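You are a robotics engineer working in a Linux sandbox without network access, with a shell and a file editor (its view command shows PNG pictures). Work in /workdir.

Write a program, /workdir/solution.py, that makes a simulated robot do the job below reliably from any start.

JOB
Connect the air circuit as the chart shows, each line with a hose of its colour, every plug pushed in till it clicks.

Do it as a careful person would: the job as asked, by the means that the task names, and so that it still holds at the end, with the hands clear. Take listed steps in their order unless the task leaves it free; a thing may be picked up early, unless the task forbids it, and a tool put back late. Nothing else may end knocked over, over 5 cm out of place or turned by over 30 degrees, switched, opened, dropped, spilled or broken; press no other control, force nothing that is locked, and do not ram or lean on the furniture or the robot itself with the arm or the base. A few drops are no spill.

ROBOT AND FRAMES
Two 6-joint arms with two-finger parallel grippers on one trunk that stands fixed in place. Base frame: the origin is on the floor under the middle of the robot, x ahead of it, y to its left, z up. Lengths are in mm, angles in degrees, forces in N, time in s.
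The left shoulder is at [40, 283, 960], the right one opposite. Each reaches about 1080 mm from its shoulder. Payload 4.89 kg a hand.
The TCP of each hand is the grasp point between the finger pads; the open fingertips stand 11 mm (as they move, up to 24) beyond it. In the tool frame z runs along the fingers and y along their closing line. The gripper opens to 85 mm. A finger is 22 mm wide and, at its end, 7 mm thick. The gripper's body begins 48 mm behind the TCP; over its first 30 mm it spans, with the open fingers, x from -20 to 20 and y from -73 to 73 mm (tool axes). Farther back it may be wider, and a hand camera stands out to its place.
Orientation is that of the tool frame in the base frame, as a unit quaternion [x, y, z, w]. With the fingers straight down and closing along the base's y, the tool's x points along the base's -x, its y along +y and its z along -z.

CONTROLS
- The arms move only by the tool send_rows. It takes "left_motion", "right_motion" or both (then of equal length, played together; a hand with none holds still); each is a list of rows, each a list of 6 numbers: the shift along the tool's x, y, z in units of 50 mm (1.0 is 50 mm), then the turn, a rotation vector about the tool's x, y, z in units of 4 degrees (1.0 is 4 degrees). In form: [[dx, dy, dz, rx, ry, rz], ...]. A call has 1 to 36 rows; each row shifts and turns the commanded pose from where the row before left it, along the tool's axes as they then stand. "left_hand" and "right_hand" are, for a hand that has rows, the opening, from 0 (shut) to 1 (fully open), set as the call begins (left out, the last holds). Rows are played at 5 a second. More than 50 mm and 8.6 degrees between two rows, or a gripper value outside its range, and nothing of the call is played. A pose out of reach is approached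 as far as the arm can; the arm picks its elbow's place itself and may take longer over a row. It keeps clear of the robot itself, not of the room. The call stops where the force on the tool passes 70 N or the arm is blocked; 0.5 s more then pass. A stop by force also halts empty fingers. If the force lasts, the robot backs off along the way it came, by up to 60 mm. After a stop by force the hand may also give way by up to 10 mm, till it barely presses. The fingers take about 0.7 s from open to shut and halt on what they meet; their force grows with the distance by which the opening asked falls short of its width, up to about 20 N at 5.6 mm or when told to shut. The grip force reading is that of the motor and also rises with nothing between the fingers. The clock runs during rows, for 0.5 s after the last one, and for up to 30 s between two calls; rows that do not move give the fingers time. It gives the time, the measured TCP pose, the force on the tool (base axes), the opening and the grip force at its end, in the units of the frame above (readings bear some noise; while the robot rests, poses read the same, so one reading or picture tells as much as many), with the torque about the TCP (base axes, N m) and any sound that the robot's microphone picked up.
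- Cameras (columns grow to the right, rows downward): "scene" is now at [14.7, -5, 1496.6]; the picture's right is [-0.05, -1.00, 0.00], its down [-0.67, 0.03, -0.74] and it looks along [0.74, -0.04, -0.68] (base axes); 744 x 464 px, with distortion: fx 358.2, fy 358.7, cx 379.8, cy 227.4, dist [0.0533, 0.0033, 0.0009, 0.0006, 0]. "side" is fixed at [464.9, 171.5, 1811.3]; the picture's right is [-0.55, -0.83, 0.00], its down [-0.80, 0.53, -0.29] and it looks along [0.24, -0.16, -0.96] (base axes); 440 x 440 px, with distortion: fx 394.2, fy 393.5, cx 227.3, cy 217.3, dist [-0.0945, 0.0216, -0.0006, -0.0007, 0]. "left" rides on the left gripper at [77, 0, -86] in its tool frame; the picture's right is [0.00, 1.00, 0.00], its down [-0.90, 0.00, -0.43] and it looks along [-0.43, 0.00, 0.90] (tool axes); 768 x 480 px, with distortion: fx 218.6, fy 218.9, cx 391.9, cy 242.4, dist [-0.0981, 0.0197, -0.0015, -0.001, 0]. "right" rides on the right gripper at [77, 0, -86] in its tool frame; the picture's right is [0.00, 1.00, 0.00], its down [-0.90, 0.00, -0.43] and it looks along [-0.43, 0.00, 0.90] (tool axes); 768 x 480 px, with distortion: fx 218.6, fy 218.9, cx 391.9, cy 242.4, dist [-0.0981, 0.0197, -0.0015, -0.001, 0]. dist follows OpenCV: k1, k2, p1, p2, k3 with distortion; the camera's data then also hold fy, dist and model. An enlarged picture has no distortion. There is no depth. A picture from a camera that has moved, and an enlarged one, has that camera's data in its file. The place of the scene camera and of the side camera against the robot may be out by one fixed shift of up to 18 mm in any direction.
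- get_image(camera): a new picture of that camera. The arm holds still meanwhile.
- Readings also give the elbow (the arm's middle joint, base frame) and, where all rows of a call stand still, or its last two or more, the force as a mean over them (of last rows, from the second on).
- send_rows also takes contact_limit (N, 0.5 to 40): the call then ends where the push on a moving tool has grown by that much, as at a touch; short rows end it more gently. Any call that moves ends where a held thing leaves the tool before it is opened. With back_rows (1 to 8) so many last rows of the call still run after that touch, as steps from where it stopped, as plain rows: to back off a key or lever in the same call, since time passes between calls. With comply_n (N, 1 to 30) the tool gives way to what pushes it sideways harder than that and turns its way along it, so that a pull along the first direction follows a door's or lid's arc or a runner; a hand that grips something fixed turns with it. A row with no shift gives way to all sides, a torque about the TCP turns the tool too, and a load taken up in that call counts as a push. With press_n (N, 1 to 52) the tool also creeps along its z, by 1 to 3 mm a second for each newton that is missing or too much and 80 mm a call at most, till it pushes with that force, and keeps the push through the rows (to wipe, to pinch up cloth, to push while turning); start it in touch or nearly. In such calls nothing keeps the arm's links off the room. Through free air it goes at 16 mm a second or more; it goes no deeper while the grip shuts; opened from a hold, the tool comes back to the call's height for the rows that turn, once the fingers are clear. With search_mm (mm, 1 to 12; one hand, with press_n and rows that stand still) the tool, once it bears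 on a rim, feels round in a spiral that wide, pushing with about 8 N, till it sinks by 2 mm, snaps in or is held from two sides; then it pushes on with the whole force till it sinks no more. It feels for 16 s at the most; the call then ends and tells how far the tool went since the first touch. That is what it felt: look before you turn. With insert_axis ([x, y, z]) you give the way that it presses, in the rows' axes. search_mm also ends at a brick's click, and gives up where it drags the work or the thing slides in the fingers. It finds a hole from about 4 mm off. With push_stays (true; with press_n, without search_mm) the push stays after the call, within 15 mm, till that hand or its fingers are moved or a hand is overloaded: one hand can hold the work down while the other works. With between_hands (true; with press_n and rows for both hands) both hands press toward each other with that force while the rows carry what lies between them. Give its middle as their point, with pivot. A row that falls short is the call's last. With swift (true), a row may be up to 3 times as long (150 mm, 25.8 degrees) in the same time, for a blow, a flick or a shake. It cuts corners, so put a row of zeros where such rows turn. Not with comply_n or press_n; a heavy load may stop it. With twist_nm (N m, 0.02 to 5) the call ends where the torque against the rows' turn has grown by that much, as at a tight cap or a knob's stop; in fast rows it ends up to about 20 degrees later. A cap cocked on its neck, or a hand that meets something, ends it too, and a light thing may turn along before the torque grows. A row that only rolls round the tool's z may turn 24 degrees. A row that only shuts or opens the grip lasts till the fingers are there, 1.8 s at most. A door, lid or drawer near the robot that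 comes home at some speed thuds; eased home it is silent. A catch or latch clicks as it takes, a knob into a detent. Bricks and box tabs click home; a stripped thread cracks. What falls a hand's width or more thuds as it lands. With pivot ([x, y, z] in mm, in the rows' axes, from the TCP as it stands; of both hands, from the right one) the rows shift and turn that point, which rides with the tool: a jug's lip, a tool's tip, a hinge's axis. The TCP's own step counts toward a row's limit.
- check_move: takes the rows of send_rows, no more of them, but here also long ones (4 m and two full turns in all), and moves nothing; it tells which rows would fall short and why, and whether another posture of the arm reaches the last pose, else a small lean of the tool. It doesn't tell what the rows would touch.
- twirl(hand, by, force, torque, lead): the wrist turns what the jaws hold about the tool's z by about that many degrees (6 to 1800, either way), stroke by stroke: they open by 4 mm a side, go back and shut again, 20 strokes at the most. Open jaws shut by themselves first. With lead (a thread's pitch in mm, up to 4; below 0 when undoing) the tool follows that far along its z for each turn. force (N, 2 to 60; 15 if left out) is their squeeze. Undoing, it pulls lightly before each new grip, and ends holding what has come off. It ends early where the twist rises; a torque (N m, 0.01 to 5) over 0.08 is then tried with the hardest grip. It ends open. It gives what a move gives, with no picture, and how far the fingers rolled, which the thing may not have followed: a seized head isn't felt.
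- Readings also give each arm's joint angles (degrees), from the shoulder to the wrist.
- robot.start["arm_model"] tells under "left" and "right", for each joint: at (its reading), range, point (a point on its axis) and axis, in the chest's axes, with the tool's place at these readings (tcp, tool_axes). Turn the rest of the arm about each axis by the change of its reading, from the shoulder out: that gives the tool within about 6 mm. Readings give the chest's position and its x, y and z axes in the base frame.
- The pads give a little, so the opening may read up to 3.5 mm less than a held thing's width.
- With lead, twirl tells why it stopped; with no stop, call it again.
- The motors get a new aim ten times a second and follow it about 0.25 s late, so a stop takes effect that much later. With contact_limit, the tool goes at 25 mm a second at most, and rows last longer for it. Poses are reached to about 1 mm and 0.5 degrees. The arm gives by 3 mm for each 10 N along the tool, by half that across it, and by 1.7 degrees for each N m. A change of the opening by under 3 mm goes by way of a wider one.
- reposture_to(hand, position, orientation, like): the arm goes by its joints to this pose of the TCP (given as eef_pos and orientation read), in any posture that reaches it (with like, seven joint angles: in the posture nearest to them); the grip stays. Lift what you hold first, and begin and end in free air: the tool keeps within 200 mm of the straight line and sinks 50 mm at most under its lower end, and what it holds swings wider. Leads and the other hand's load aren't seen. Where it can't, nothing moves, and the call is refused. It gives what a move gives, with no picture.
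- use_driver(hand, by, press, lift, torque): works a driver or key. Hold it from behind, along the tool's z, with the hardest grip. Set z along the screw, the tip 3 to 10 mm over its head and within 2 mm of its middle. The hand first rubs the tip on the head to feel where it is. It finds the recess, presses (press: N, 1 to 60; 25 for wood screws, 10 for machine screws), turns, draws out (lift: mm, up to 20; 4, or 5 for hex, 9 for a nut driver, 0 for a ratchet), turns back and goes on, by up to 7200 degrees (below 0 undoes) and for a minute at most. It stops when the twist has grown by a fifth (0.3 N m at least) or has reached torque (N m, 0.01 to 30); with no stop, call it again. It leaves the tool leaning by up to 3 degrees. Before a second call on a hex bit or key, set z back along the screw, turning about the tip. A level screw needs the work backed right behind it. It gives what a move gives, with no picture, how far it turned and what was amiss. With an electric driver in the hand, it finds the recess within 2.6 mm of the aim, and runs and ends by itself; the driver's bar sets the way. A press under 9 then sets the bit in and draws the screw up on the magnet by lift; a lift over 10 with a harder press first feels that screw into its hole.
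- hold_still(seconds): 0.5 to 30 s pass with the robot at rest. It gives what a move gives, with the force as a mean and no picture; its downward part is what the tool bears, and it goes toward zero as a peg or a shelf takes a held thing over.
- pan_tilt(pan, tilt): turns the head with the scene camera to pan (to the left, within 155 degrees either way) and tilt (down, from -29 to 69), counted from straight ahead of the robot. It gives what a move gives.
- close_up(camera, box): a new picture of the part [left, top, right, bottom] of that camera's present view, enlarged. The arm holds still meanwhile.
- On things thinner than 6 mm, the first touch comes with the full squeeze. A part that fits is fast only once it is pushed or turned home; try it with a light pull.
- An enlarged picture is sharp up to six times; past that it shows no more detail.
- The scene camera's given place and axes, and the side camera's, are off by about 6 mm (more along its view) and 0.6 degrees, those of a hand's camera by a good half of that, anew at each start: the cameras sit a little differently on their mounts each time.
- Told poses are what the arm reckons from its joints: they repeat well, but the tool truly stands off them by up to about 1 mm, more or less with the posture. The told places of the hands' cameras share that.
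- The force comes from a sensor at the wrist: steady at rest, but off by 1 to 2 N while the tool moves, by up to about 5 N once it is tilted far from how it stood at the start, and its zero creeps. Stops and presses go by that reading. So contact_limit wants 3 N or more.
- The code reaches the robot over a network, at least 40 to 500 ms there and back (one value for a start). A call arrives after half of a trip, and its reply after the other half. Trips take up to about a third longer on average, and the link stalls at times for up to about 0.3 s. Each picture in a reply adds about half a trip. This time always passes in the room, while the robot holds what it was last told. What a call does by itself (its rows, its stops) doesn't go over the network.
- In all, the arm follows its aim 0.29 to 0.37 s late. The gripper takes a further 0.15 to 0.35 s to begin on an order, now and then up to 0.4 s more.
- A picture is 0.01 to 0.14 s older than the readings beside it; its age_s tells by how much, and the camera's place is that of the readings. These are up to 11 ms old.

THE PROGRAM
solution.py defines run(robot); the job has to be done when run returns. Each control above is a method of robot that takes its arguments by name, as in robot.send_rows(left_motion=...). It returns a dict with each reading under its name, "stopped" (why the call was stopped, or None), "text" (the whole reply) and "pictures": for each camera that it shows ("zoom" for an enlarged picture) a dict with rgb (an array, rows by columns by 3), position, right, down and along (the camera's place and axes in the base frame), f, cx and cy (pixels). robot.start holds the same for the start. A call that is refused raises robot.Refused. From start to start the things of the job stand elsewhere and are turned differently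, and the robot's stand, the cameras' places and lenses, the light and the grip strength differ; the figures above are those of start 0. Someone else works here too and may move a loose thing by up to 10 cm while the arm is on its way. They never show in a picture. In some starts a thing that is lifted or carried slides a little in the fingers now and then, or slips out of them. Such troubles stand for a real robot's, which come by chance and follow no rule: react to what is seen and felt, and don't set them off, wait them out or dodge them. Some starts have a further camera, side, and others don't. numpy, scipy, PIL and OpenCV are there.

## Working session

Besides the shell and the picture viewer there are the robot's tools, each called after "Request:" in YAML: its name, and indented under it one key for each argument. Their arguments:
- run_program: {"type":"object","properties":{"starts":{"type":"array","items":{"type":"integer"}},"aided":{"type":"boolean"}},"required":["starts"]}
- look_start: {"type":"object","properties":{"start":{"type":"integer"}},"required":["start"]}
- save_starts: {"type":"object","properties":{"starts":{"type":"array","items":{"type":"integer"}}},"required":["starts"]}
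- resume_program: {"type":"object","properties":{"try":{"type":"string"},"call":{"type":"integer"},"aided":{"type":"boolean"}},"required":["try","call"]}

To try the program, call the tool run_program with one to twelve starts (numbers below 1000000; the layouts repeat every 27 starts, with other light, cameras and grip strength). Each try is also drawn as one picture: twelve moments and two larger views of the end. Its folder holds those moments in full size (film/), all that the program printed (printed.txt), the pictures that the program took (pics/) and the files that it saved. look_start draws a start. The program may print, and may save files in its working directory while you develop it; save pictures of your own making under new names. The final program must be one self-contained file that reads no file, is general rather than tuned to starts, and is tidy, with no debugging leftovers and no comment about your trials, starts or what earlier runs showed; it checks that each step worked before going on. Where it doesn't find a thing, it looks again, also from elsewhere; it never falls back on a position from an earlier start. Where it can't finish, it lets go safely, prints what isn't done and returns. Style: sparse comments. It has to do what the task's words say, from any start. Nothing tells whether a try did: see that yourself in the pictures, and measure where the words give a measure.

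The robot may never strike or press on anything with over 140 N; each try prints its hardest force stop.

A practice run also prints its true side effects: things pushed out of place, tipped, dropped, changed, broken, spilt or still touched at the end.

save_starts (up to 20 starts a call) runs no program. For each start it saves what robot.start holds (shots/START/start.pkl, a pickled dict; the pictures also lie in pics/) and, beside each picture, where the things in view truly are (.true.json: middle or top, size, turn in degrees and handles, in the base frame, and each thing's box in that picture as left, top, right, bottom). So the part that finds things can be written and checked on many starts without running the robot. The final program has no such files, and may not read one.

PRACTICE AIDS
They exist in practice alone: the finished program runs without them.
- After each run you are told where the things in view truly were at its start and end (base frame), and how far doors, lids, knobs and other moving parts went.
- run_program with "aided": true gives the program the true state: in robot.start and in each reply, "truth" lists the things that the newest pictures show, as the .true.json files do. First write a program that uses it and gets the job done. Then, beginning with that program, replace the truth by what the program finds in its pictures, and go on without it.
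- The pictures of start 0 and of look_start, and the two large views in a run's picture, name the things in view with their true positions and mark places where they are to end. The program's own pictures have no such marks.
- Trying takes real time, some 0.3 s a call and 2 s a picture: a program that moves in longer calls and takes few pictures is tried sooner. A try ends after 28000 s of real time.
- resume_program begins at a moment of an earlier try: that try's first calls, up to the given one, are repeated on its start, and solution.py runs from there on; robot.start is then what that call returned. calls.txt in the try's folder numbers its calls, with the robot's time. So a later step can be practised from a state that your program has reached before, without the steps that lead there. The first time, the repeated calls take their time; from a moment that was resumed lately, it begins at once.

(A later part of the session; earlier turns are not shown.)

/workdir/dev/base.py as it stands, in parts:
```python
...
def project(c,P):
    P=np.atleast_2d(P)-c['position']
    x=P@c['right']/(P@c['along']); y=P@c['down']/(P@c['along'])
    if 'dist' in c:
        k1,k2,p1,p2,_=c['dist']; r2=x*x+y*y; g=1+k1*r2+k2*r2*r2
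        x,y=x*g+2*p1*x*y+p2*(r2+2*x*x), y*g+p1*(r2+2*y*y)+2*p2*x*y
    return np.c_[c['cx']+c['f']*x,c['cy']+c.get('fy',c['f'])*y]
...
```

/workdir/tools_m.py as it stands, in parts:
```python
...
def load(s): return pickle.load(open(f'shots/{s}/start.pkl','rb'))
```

View /workdir/v/a.png

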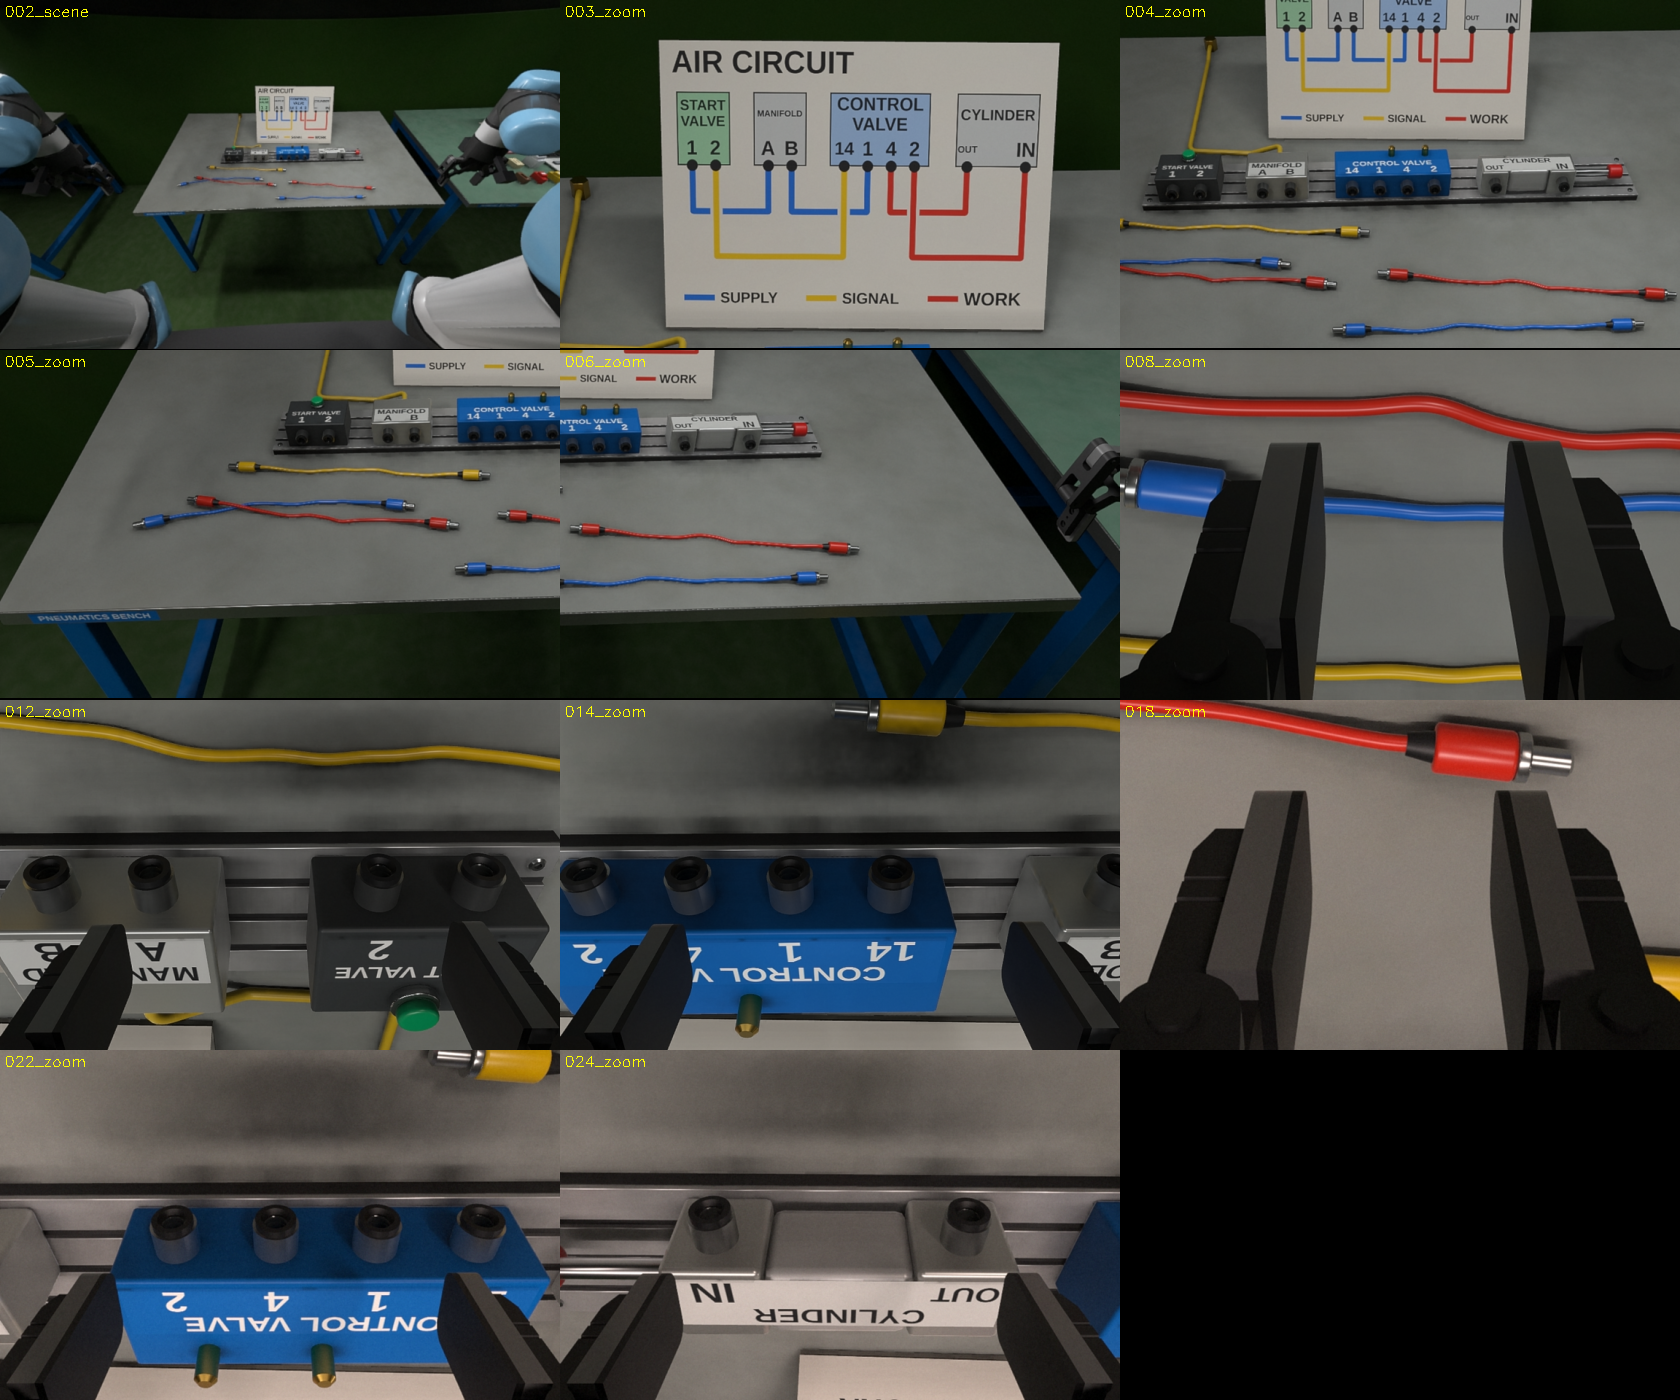

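Request:
run_program:
  starts: [3,5,9,11,14,21,23,26]

```text
start 3: the program ran to its end; ended at 34 s after 22 calls; force stops 0; side effects: none; picture: runs/009_start3/film.png
truly, at the start (base frame, mm): air hose middle [704.0, -279.0, 744.0]; hose plug middle [698.0, -106.0, 749.0], turned -1.0 degrees; hose plug middle [699.0, -452.0, 747.0], turned 178.0 degrees; air hose middle [654.0, 139.0, 744.0]; hose plug middle [669.0, 312.0, 747.0], turned -4.0 degrees; hose plug middle [642.0, -34.0, 747.0], turned 176.0 degrees; air hose middle [854.0, 313.0, 744.0]; hose plug middle [889.0, 483.0, 747.0], turned -12.0 degrees; hose plug middle [816.0, 143.0, 747.0], turned 168.0 degrees; air hose middle [734.0, 150.0, 744.0]; hose plug middle [719.0, 318.0, 747.0], turned -6.0 degrees; hose plug middle [813.0, 2.0, 747.0], turned -141.0 degrees; air hose middle [709.0, -123.0, 744.0]; hose plug middle [667.0, 45.0, 747.0], turned 10.0 degrees; hose plug middle [760.0, -289.0, 747.0], turned -162.0 degrees
truly, at the end (base frame, mm): air hose middle [704.0, -279.0, 744.0]; hose plug middle [698.0, -106.0, 749.0], turned -1.0 degrees; hose plug middle [699.0, -452.0, 747.0], turned 178.0 degrees; air hose middle [654.0, 139.0, 744.0]; hose plug middle [669.0, 312.0, 747.0], turned -4.0 degrees; hose plug middle [642.0, -34.0, 747.0], turned 176.0 degrees; air hose middle [854.0, 313.0, 744.0]; hose plug middle [889.0, 483.0, 747.0], turned -12.0 degrees; hose plug middle [816.0, 143.0, 747.0], turned 168.0 degrees; air hose middle [734.0, 150.0, 744.0]; hose plug middle [719.0, 318.0, 747.0], turned -6.0 degrees; hose plug middle [813.0, 2.0, 747.0], turned -141.0 degrees; air hose middle [709.0, -123.0, 744.0]; hose plug middle [667.0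, 45.0, 747.0], turned 10.0 degrees; hose plug middle [760.0, -289.0, 747.0], turned -162.0 degrees
blue [841.7  -3.9 778. ]

start 5: the program ran to its end; ended at 42 s after 22 calls; force stops 0; side effects: none; picture: runs/009_start5/film.png
truly, at the start (base frame, mm): air hose middle [807.0, -365.0, 744.0]; hose plug middle [819.0, -192.0, 747.0], turned -5.0 degrees; hose plug middle [791.0, -538.0, 747.0], turned 175.0 degrees; air hose middle [632.0, 150.0, 745.0]; hose plug middle [647.0, 323.0, 747.0], turned -4.0 degrees; hose plug middle [600.0, -20.0, 748.0], turned 160.0 degrees; air hose middle [820.0, 73.0, 744.0]; hose plug middle [826.0, 246.0, 747.0], turned -3.0 degrees; hose plug middle [811.0, -100.0, 747.0], turned 177.0 degrees; air hose middle [625.0, 69.0, 744.0]; hose plug middle [622.0, 243.0, 747.0], turned 2.0 degrees; hose plug middle [634.0, -104.0, 747.0], turned -179.0 degrees; air hose middle [648.0, -210.0, 744.0]; hose plug middle [675.0, -38.0, 747.0], turned -10.0 degrees; hose plug middle [617.0, -381.0, 747.0], turned 170.0 degrees
truly, at the end (base frame, mm): air hose middle [807.0, -365.0, 744.0]; hose plug middle [819.0, -192.0, 747.0], turned -5.0 degrees; hose plug middle [791.0, -538.0, 747.0], turned 175.0 degrees; air hose middle [632.0, 150.0, 745.0]; hose plug middle [647.0, 323.0, 747.0], turned -4.0 degrees; hose plug middle [600.0, -20.0, 748.0], turned 160.0 degrees; air hose middle [820.0, 73.0, 744.0]; hose plug middle [826.0, 246.0, 747.0], turned -3.0 degrees; hose plug middle [811.0, -100.0, 747.0], turned 177.0 degrees; air hose middle [625.0, 69.0, 744.0]; hose plug middle [622.0, 243.0, 747.0], turned 2.0 degrees; hose plug middle [634.0, -104.0, 747.0], turned -179.0 degrees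; air hose middle [648.0, -210.0, 744.0]; hose plug middle [675.0, -38.0, 747.0], turned -10.0 degrees; hose plug middle [617.0, -381.0, 747.0], turned 170.0 degrees
blue [ 883.6 -116.2  778. ]

start 9: the program ran to its end; ended at 36 s after 22 calls; force stops 0; side effects: none; picture: runs/009_start9/film.png
truly, at the start (base frame, mm): air hose middle [793.0, -285.0, 745.0]; hose plug middle [812.0, -113.0, 747.0], turned -10.0 degrees; hose plug middle [792.0, -458.0, 747.0], turned -178.0 degrees; air hose middle [639.0, 162.0, 744.0]; hose plug middle [611.0, 333.0, 747.0], turned 10.0 degrees; hose plug middle [669.0, -9.0, 747.0], turned -170.0 degrees; air hose middle [751.0, 322.0, 744.0]; hose plug middle [753.0, 495.0, 747.0], turned -1.0 degrees; hose plug middle [745.0, 149.0, 747.0], turned 179.0 degrees; air hose middle [831.0, 192.0, 744.0]; hose plug middle [838.0, 366.0, 747.0], turned -2.0 degrees; hose plug middle [827.0, 19.0, 747.0], turned 178.0 degrees; air hose middle [830.0, -243.0, 744.0]; hose plug middle [789.0, -75.0, 747.0], turned 9.0 degrees; hose plug middle [868.0, -412.0, 747.0], turned -168.0 degrees
truly, at the end (base frame, mm): air hose middle [793.0, -285.0, 745.0]; hose plug middle [812.0, -113.0, 747.0], turned -10.0 degrees; hose plug middle [792.0, -458.0, 747.0], turned -178.0 degrees; air hose middle [639.0, 162.0, 744.0]; hose plug middle [611.0, 333.0, 747.0], turned 10.0 degrees; hose plug middle [669.0, -9.0, 747.0], turned -170.0 degrees; air hose middle [751.0, 322.0, 744.0]; hose plug middle [753.0, 495.0, 747.0], turned -1.0 degrees; hose plug middle [745.0, 149.0, 747.0], turned 179.0 degrees; air hose middle [831.0, 192.0, 744.0]; hose plug middle [838.0, 366.0, 747.0], turned -2.0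 degrees; hose plug middle [827.0, 19.0, 747.0], turned 178.0 degrees; air hose middle [830.0, -243.0, 744.0]; hose plug middle [789.0, -75.0, 747.0], turned 9.0 degrees; hose plug middle [868.0, -412.0, 747.0], turned -168.0 degrees
blue [841.6  64.1 778. ]

start 11: the program ran to its end; ended at 32 s after 22 calls; force stops 0; side effects: none; picture: runs/009_start11/film.png
truly, at the start (base frame, mm): air hose middle [752.0, -210.0, 744.0]; hose plug middle [726.0, -39.0, 747.0], turned 8.0 degrees; hose plug middle [775.0, -382.0, 747.0], turned -172.0 degrees; air hose middle [647.0, 239.0, 744.0]; hose plug middle [623.0, 411.0, 747.0], turned 8.0 degrees; hose plug middle [674.0, 68.0, 747.0], turned -172.0 degrees; air hose middle [773.0, 344.0, 746.0]; hose plug middle [672.0, 482.0, 747.0], turned 45.0 degrees; hose plug middle [826.0, 183.0, 747.0], turned -171.0 degrees; air hose middle [765.0, 422.0, 744.0]; hose plug middle [780.0, 593.0, 747.0], turned 1.0 degrees; hose plug middle [771.0, 251.0, 747.0], turned -167.0 degrees; air hose middle [801.0, -92.0, 744.0]; hose plug middle [827.0, 80.0, 747.0], turned -9.0 degrees; hose plug middle [772.0, -263.0, 747.0], turned 171.0 degrees
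truly, at the end (base frame, mm): air hose middle [752.0, -210.0, 744.0]; hose plug middle [726.0, -39.0, 747.0], turned 8.0 degrees; hose plug middle [775.0, -382.0, 747.0], turned -172.0 degrees; air hose middle [647.0, 239.0, 744.0]; hose plug middle [623.0, 411.0, 747.0], turned 8.0 degrees; hose plug middle [674.0, 68.0, 747.0], turned -172.0 degrees; air hose middle [773.0, 344.0, 746.0]; hose plug middle [672.0, 482.0, 747.0], turned 45.0 degrees; hose plug middle [826.0, 183.0, 747.0], turned -171.0 degrees; air hose middle [765.0, 422.0, 744.0]; hose plug middle [780.0, 593.0, 747.0], turned 1.0 degrees; hose plug middle [771.0, 251.0, 747.0], turned -167.0 degrees; air hose middle [801.0, -92.0, 744.0]; hose plug middle [827.0, 80.0, 747.0], turned -9.0 degrees; hose plug middle [772.0, -263.0, 747.0], turned 171.0 degrees
blue [852.8  73.1 778. ]

start 14: the program ran to its end; ended at 34 s after 22 calls; force stops 0; side effects: none; picture: runs/009_start14/film.png
truly, at the start (base frame, mm): air hose middle [700.0, -220.0, 744.0]; hose plug middle [680.0, -48.0, 747.0], turned 1.0 degrees; hose plug middle [717.0, -392.0, 747.0], turned 179.0 degrees; air hose middle [695.0, 310.0, 744.0]; hose plug middle [675.0, 482.0, 747.0], turned 8.0 degrees; hose plug middle [707.0, 137.0, 747.0], turned 180.0 degrees; air hose middle [789.0, 101.0, 745.0]; hose plug middle [802.0, 274.0, 747.0], turned -9.0 degrees; hose plug middle [802.0, -71.0, 747.0], turned -172.0 degrees; air hose middle [746.0, 214.0, 744.0]; hose plug middle [783.0, 383.0, 747.0], turned -11.0 degrees; hose plug middle [711.0, 44.0, 747.0], turned 168.0 degrees; air hose middle [735.0, -239.0, 746.0]; hose plug middle [757.0, -72.0, 747.0], turned 6.0 degrees; hose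 plug middle [650.0, -385.0, 747.0], turned 141.0 degrees
truly, at the end (base frame, mm): air hose middle [700.0, -220.0, 744.0]; hose plug middle [680.0, -48.0, 747.0], turned 1.0 degrees; hose plug middle [717.0, -392.0, 747.0], turned 179.0 degrees; air hose middle [695.0, 310.0, 744.0]; hose plug middle [675.0, 482.0, 747.0], turned 8.0 degrees; hose plug middle [707.0, 137.0, 747.0], turned 180.0 degrees; air hose middle [789.0, 101.0, 745.0]; hose plug middle [802.0, 274.0, 747.0], turned -9.0 degrees; hose plug middle [802.0, -71.0, 747.0], turned -172.0 degrees; air hose middle [746.0, 214.0, 744.0]; hose plug middle [783.0, 383.0, 747.0], turned -11.0 degrees; hose plug middle [711.0, 44.0, 747.0], turned 168.0 degrees; air hose middle [735.0, -239.0, 746.0]; hose plug middle [757.0, -72.0, 747.0], turned 6.0 degrees; hose plug middle [650.0, -385.0, 747.0], turned 141.0 degrees
blue [860.9 -13.9 778. ]

start 21: the program ran to its end; ended at 36 s after 22 calls; force stops 0; side effects: none; picture: runs/009_start21/film.png
truly, at the start (base frame, mm): air hose middle [742.0, -177.0, 744.0]; hose plug middle [687.0, -13.0, 747.0], turned 17.0 degrees; hose plug middle [792.0, -343.0, 747.0], turned -163.0 degrees; air hose middle [713.0, 354.0, 744.0]; hose plug middle [701.0, 528.0, 747.0], turned 4.0 degrees; hose plug middle [728.0, 182.0, 747.0], turned -176.0 degrees; air hose middle [764.0, 269.0, 744.0]; hose plug middle [772.0, 442.0, 747.0], turned -3.0 degrees; hose plug middle [754.0, 96.0, 747.0], turned 177.0 degrees; air hose middle [803.0, 371.0, 744.0]; hose plug middle [782.0, 543.0, 747.0], turned 8.0 degrees; hose plug middle [828.0, 199.0, 747.0], turned -172.0 degrees; air hose middle [776.0, -98.0, 745.0]; hose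 plug middle [826.0, 68.0, 747.0], turned -17.0 degrees; hose plug middle [712.0, -260.0, 748.0], turned 155.0 degrees
truly, at the end (base frame, mm): air hose middle [742.0, -177.0, 744.0]; hose plug middle [687.0, -13.0, 747.0], turned 17.0 degrees; hose plug middle [792.0, -343.0, 747.0], turned -163.0 degrees; air hose middle [713.0, 354.0, 744.0]; hose plug middle [701.0, 528.0, 747.0], turned 4.0 degrees; hose plug middle [728.0, 182.0, 747.0], turned -176.0 degrees; air hose middle [764.0, 269.0, 744.0]; hose plug middle [772.0, 442.0, 747.0], turned -3.0 degrees; hose plug middle [754.0, 96.0, 747.0], turned 177.0 degrees; air hose middle [803.0, 371.0, 744.0]; hose plug middle [782.0, 543.0, 747.0], turned 8.0 degrees; hose plug middle [828.0, 199.0, 747.0], turned -172.0 degrees; air hose middle [776.0, -98.0, 745.0]; hose plug middle [826.0, 68.0, 747.0], turned -17.0 degrees; hose plug middle [712.0, -260.0, 748.0], turned 155.0 degrees
blue [838.5  35.7 778. ]

start 23: the program ran to its end; ended at 31 s after 22 calls; force stops 0; side effects: none; picture: runs/009_start23/film.png
truly, at the start (base frame, mm): air hose middle [668.0, -170.0, 744.0]; hose plug middle [628.0, -1.0, 747.0], turned 13.0 degrees; hose plug middle [705.0, -339.0, 747.0], turned -167.0 degrees; air hose middle [666.0, 350.0, 744.0]; hose plug middle [676.0, 523.0, 747.0], turned -3.0 degrees; hose plug middle [659.0, 176.0, 747.0], turned 177.0 degrees; air hose middle [764.0, 261.0, 744.0]; hose plug middle [749.0, 434.0, 747.0], turned 4.0 degrees; hose plug middle [775.0, 88.0, 748.0], turned -177.0 degrees; air hose middle [757.0, 180.0, 744.0]; hose plug middle [707.0, 346.0, 747.0], turned 17.0 degrees; hose plug middle [811.0, 15.0, 747.0], turned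 -163.0 degrees; air hose middle [800.0, -254.0, 744.0]; hose plug middle [807.0, -81.0, 747.0], turned -3.0 degrees; hose plug middle [791.0, -428.0, 747.0], turned 177.0 degrees
truly, at the end (base frame, mm): air hose middle [668.0, -170.0, 744.0]; hose plug middle [628.0, -1.0, 747.0], turned 13.0 degrees; hose plug middle [705.0, -339.0, 747.0], turned -167.0 degrees; air hose middle [666.0, 350.0, 744.0]; hose plug middle [676.0, 523.0, 747.0], turned -3.0 degrees; hose plug middle [659.0, 176.0, 747.0], turned 177.0 degrees; air hose middle [764.0, 261.0, 744.0]; hose plug middle [749.0, 434.0, 747.0], turned 4.0 degrees; hose plug middle [775.0, 88.0, 748.0], turned -177.0 degrees; air hose middle [757.0, 180.0, 744.0]; hose plug middle [707.0, 346.0, 747.0], turned 17.0 degrees; hose plug middle [811.0, 15.0, 747.0], turned -163.0 degrees; air hose middle [800.0, -254.0, 744.0]; hose plug middle [807.0, -81.0, 747.0], turned -3.0 degrees; hose plug middle [791.0, -428.0, 747.0], turned 177.0 degrees
blue [863.9  38.1 778. ]

start 26: the program ran to its end; ended at 36 s after 22 calls; force stops 0; side effects: none; picture: runs/009_start26/film.png
truly, at the start (base frame, mm): air hose middle [760.0, -318.0, 744.0]; hose plug middle [718.0, -149.0, 747.0], turned 14.0 degrees; hose plug middle [798.0, -487.0, 747.0], turned -166.0 degrees; air hose middle [634.0, 188.0, 744.0]; hose plug middle [619.0, 361.0, 747.0], turned 5.0 degrees; hose plug middle [651.0, 15.0, 747.0], turned -175.0 degrees; air hose middle [782.0, 239.0, 744.0]; hose plug middle [776.0, 412.0, 747.0], turned 1.0 degrees; hose plug middle [784.0, 65.0, 747.0], turned -179.0 degrees; air hose middle [706.0, 196.0, 744.0]; hose plug middle [708.0, 370.0, 747.0], turned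 0.0 degrees; hose plug middle [707.0, 22.0, 747.0], turned 180.0 degrees; air hose middle [780.0, -130.0, 745.0]; hose plug middle [822.0, 37.0, 747.0], turned -11.0 degrees; hose plug middle [709.0, -287.0, 748.0], turned 150.0 degrees
truly, at the end (base frame, mm): air hose middle [760.0, -318.0, 744.0]; hose plug middle [718.0, -149.0, 747.0], turned 14.0 degrees; hose plug middle [798.0, -487.0, 747.0], turned -166.0 degrees; air hose middle [634.0, 188.0, 744.0]; hose plug middle [619.0, 361.0, 747.0], turned 5.0 degrees; hose plug middle [651.0, 15.0, 747.0], turned -175.0 degrees; air hose middle [782.0, 239.0, 744.0]; hose plug middle [776.0, 412.0, 747.0], turned 1.0 degrees; hose plug middle [784.0, 65.0, 747.0], turned -179.0 degrees; air hose middle [706.0, 196.0, 744.0]; hose plug middle [708.0, 370.0, 747.0], turned 0.0 degrees; hose plug middle [707.0, 22.0, 747.0], turned 180.0 degrees; air hose middle [780.0, -130.0, 745.0]; hose plug middle [822.0, 37.0, 747.0], turned -11.0 degrees; hose plug middle [709.0, -287.0, 748.0], turned 150.0 degrees
blue [860.5 -20.2 778. ]
```

```bash
cd /workdir && cat > dev/fit0.py <<'E'
from dev.base import *
import glob
from scipy.optimize import least_squares
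from scipy import ndimage as ndi
def sample(img,uv):
    return ndi.map_coordinates(img,[uv[...,1],uv[...,0]],order=1,mode='nearest')
def contour(eye,r,x0,x1,n=14):
    """silhouette points + tangents of a cylinder along x"""
    mid=np.arctan2(eye[2],eye[1]); half=np.arccos(min(1,r/np.hypot(eye[1],eye[2])))
    P=[];T=[]
    for x,faces in((x0,eye[0]<x0),(x1,eye[0]>x1)):
        t=np.linspace(-1,1,n+2)[1:-1]
        a=mid+np.pi+t*(np.pi-half) if faces else mid+t*half
        P.append(np.c_[np.full(n,x),r*np.cos(a),r*np.sin(a)]);T.append(np.c_[np.zeros(n),-np.sin(a),np.cos(a)])
    m=max(2,int((x1-x0)/1.5))
    for a in(mid-half,mid+half):
        P.append(np.c_[np.linspace(x0,x1,m+2)[1:-1],np.full(m,r*np.cos(a)),np.full(m,r*np.sin(a))]);T.append(np.tile([1.,0,0],(m,1)))
    return np.vstack(P),np.vstack(T)
def edges(c,img,P,T,centre,reach):
    u=project(c,P); t=project(c,P+.1*T)-u; n=np.c_[t[:,1],-t[:,0]]; n/=np.linalg.norm(n,axis=1)[:,None]
    n*=np.sign(((u-project(c,centre))*n).sum(1))[:,None]
    s=np.arange(-reach,reach+.01,.25)
    g=-np.gradient(sample(img,u[:,None]+s[None,:,None]*n[:,None]),.25,axis=1)
    k=(g*np.exp(-.5*(s/reach)**2)).argmax(1); w=g[np.arange(len(k)),k]
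    w[(k==0)|(k==len(s)-1)|(u[:,0]<3)|(u[:,0]>img.shape[1]-4)|(u[:,1]<3)|(u[:,1]>img.shape[0]-4)]=0
    return u+s[k][:,None]*n,n,np.maximum(w,0)
def Rz(y): return Rot.from_euler('z',y,degrees=True).as_matrix()
def dark(c,s=1.0): return -np.log(cv2.GaussianBlur(c['rgb'].max(2).astype(np.float32),(0,0),s)+8)
YS=np.array([320,280,190,150,60,20,-20,-60,-150,-252.])
def blob(c,P):
    s=c['f']*8/((P-c['position'])@c['along']); d=dark(c)
    return cv2.GaussianBlur(d,(0,0),s*.5)-cv2.GaussianBlur(d,(0,0),s*1.3)
def data(): return {int(f.split('start')[1].split('/')[0]):pickle.load(open(f,'rb')) for f in sorted(glob.glob('runs/00[89]_*/D.pkl'))}
E
cat > t.py <<'E'
from dev.fit0 import *
from dev.mont import mont
out=[]
for s,D in data().items():
  for k,idx in(('left0',[0,1,2,3]),('left1',[4,5,6,7]),('right0',[4,5,6,7]),('right1',[8,9])):
    c=D[k]; O=c['tcp'][0]-[-30,{'left0':240,'left1':40,'right0':-20,'right1':-200}[k],65]; O[2]=778
    B=blob(c,O+[0,YS[idx].mean(),0]); best=(-9,)
    g=np.stack(np.meshgrid(np.arange(-50,51,1.5),np.arange(-19,20,1.5),[0]),-1).reshape(-1,3)+O+[0,YS[idx].mean(),0]
    for yaw in range(-12,13):
        Q=np.outer(YS[idx]-YS[idx].mean(),Rz(yaw)[:,1])+1.5*Rz(yaw)[:,0]
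        sc=sum(sample(B,project(c,g+q)) for q in Q); i=sc.argmax()
        if sc[i]>best[0]: best=(sc[i],g[i],yaw)
    ys=YS[idx]-YS[idx].mean(); x=np.r_[best[1][:2],best[2],ys,8,3.5]; img=dark(c)
    for reach in(8,5,3,2.5):
        obs=[]
        for j in range(len(idx)):
            R=Rz(x[2]); o=np.r_[x[:2],778]+R[:,1]*x[3+j]
            P,T=contour(R.T@(c['position']-o),x[-2],0,x[-1])
            obs.append((P/[x[-1],x[-2],x[-2]],)+edges(c,img,o+P@R.T,T@R.T,o+R[:,0]*1.5,reach))
        def res(x):
            R=Rz(x[2]);r=[[x[3:-2].sum()*10]]
            for j,(P,e,n,w) in enumerate(obs):
                r.append(((project(c,np.r_[x[:2],778]+R[:,1]*x[3+j]+(P*[x[-1],x[-2],x[-2]])@R.T)-e)*n).sum(1)*np.minimum(w/.05,1))
            return np.concatenate(r)
        f=least_squares(res,x,loss='cauchy',f_scale=.5);x=f.x
    if s in(0,1,3,5,9): print(s,k,x[:3],-np.diff(x[3:-2]),np.round(x[-2:]*10),round(np.median(abs(f.fun)),2))
    im=c['rgb'][:,:,::-1].copy()
    for P,e,n,w in obs:
        for p,ww in zip(e,w): cv2.circle(im,tuple(p.round().astype(int)),1,(0,255,0) if ww>.03 else (0,0,255),-1)
    if s in(0,23): out.append(im[100:330])
cv2.imwrite('v/a.png',np.vstack([np.hstack(out[i:i+2]) for i in range(0,8,2)]))
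E
python3 t.py
```

```text
0 left0 [852.5 166.2   0.3] [40.5 91.1 40.9] [79. 38.] 0.24
0 left1 [852.7 -69.1   0.2] [40.5 40.7 40.9] [79. 39.] 0.23
0 right0 [857.3 -72.7   0.1] [40.5 40.5 40.4] [78. 39.] 0.23
0 right1 [ 857.2 -272.8    0.1] [101.2] [78. 40.] 0.06
1 left0 [855.  166.1   0.7] [39.4 89.3 40.1] [77. 40.] 0.22
1 left1 [855.  -68.8   0.6] [39.7 40.  40.2] [78. 41.] 0.06
1 right0 [852.4 -70.3   0.2] [39.7 39.7 39.6] [77. 41.] 0.22
1 right1 [ 852.7 -269.8    0.2] [99.3] [77. 40.] 0.18
3 left0 [849.1 216.2   0.5] [44.  88.  39.2] [76. 42.] 0.24
3 left1 [848.9 -19.3   0.3] [39.  39.1 39.2] [76. 42.] 0.22
3 right0 [847.4 -15.5  -0.1] [41.4 37.2 37.3] [72. 41.] 0.22
3 right1 [ 858.1 -217.1   12. ] [98.7] [72. 33.] 0.47
5 left0 [853.3 113.3  -0.1] [38.5 86.4 38.5] [75. 36.] 0.14
5 left1 [ 853.3 -120.2   -0.1] [38.4 38.5 38.6] [75. 37.] 0.13
5 right0 [ 851.5 -125.1    0.2] [39.4 39.5 39.6] [76. 38.] 0.23
5 right1 [ 851.3 -324.8    0.2] [98.9] [76. 39.] 0.2
9 left0 [825.6 284.6  -0.4] [40.3 89.5 38.4] [62. 94.] 0.12
9 left1 [848.7  66.1  -0. ] [40.3 39.7 39.8] [77. 43.] 0.23
9 right0 [851.2  67.6  -0.3] [39.4 38.4 38.4] [75. 42.] 0.22
9 right1 [ 828.6 -152.6   -0.3] [98.1] [75. 21.] 0.31
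```

View /workdir/v/a.png

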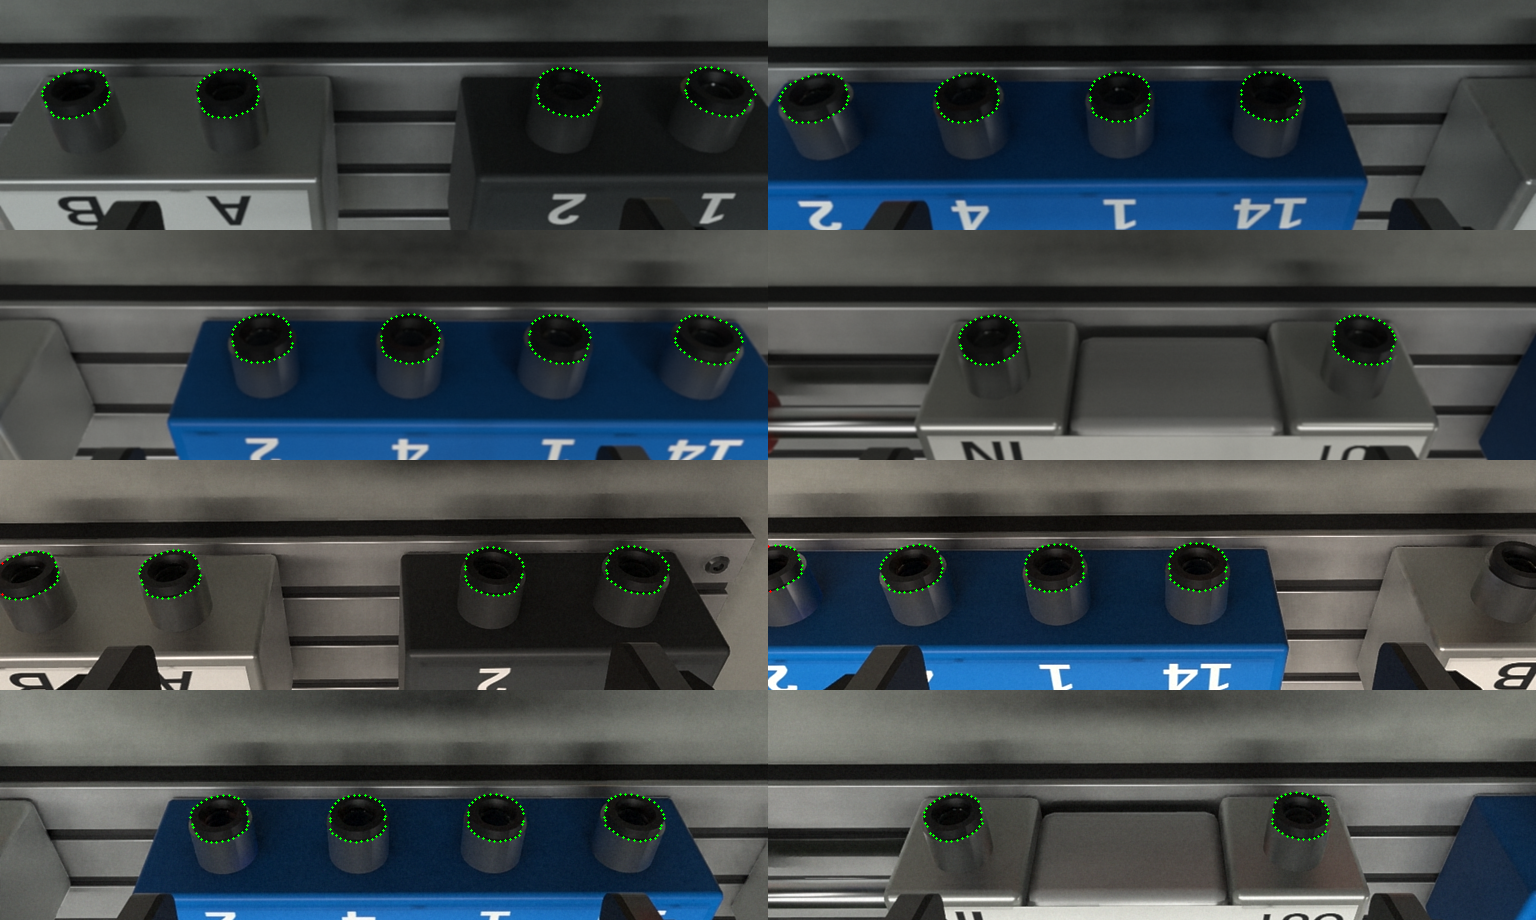

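```bash
cd /workdir && cat > t.py <<'E'
from dev.fit0 import *
D=data()[1]; c=D['right0']; p,R=c['tcp']
print(R.T@(c['position']-p), R.T@c['along']*100, c['f'],c['cx'],c['cy'])
im=(255*(c['rgb'][:,:,::-1]/255.)**.55).astype(np.uint8)
S=3; im=cv2.resize(im,None,fx=S,fy=S,interpolation=cv2.INTER_CUBIC)
for sg in(1,-1):
    for y in(42.5,49.5):
        pts=np.array([[11,sg*y,-26],[11,sg*y,11],[-11,sg*y,11],[-11,sg*y,-26]])
        u=(project(c,p+pts@R.T)+.5)*S-.5; cv2.polylines(im,[u.round().astype(np.int32)],False,(0,255,0),1)
cv2.imwrite('v/a.png',np.hstack([im[280*S:,:200*S],im[280*S:,568*S:]]))
E
python3 t.py
```

```text
[ 77.4  -0.9 -84.8] [-43.3  -0.   90.1] 621.8 382.6 200.5
```

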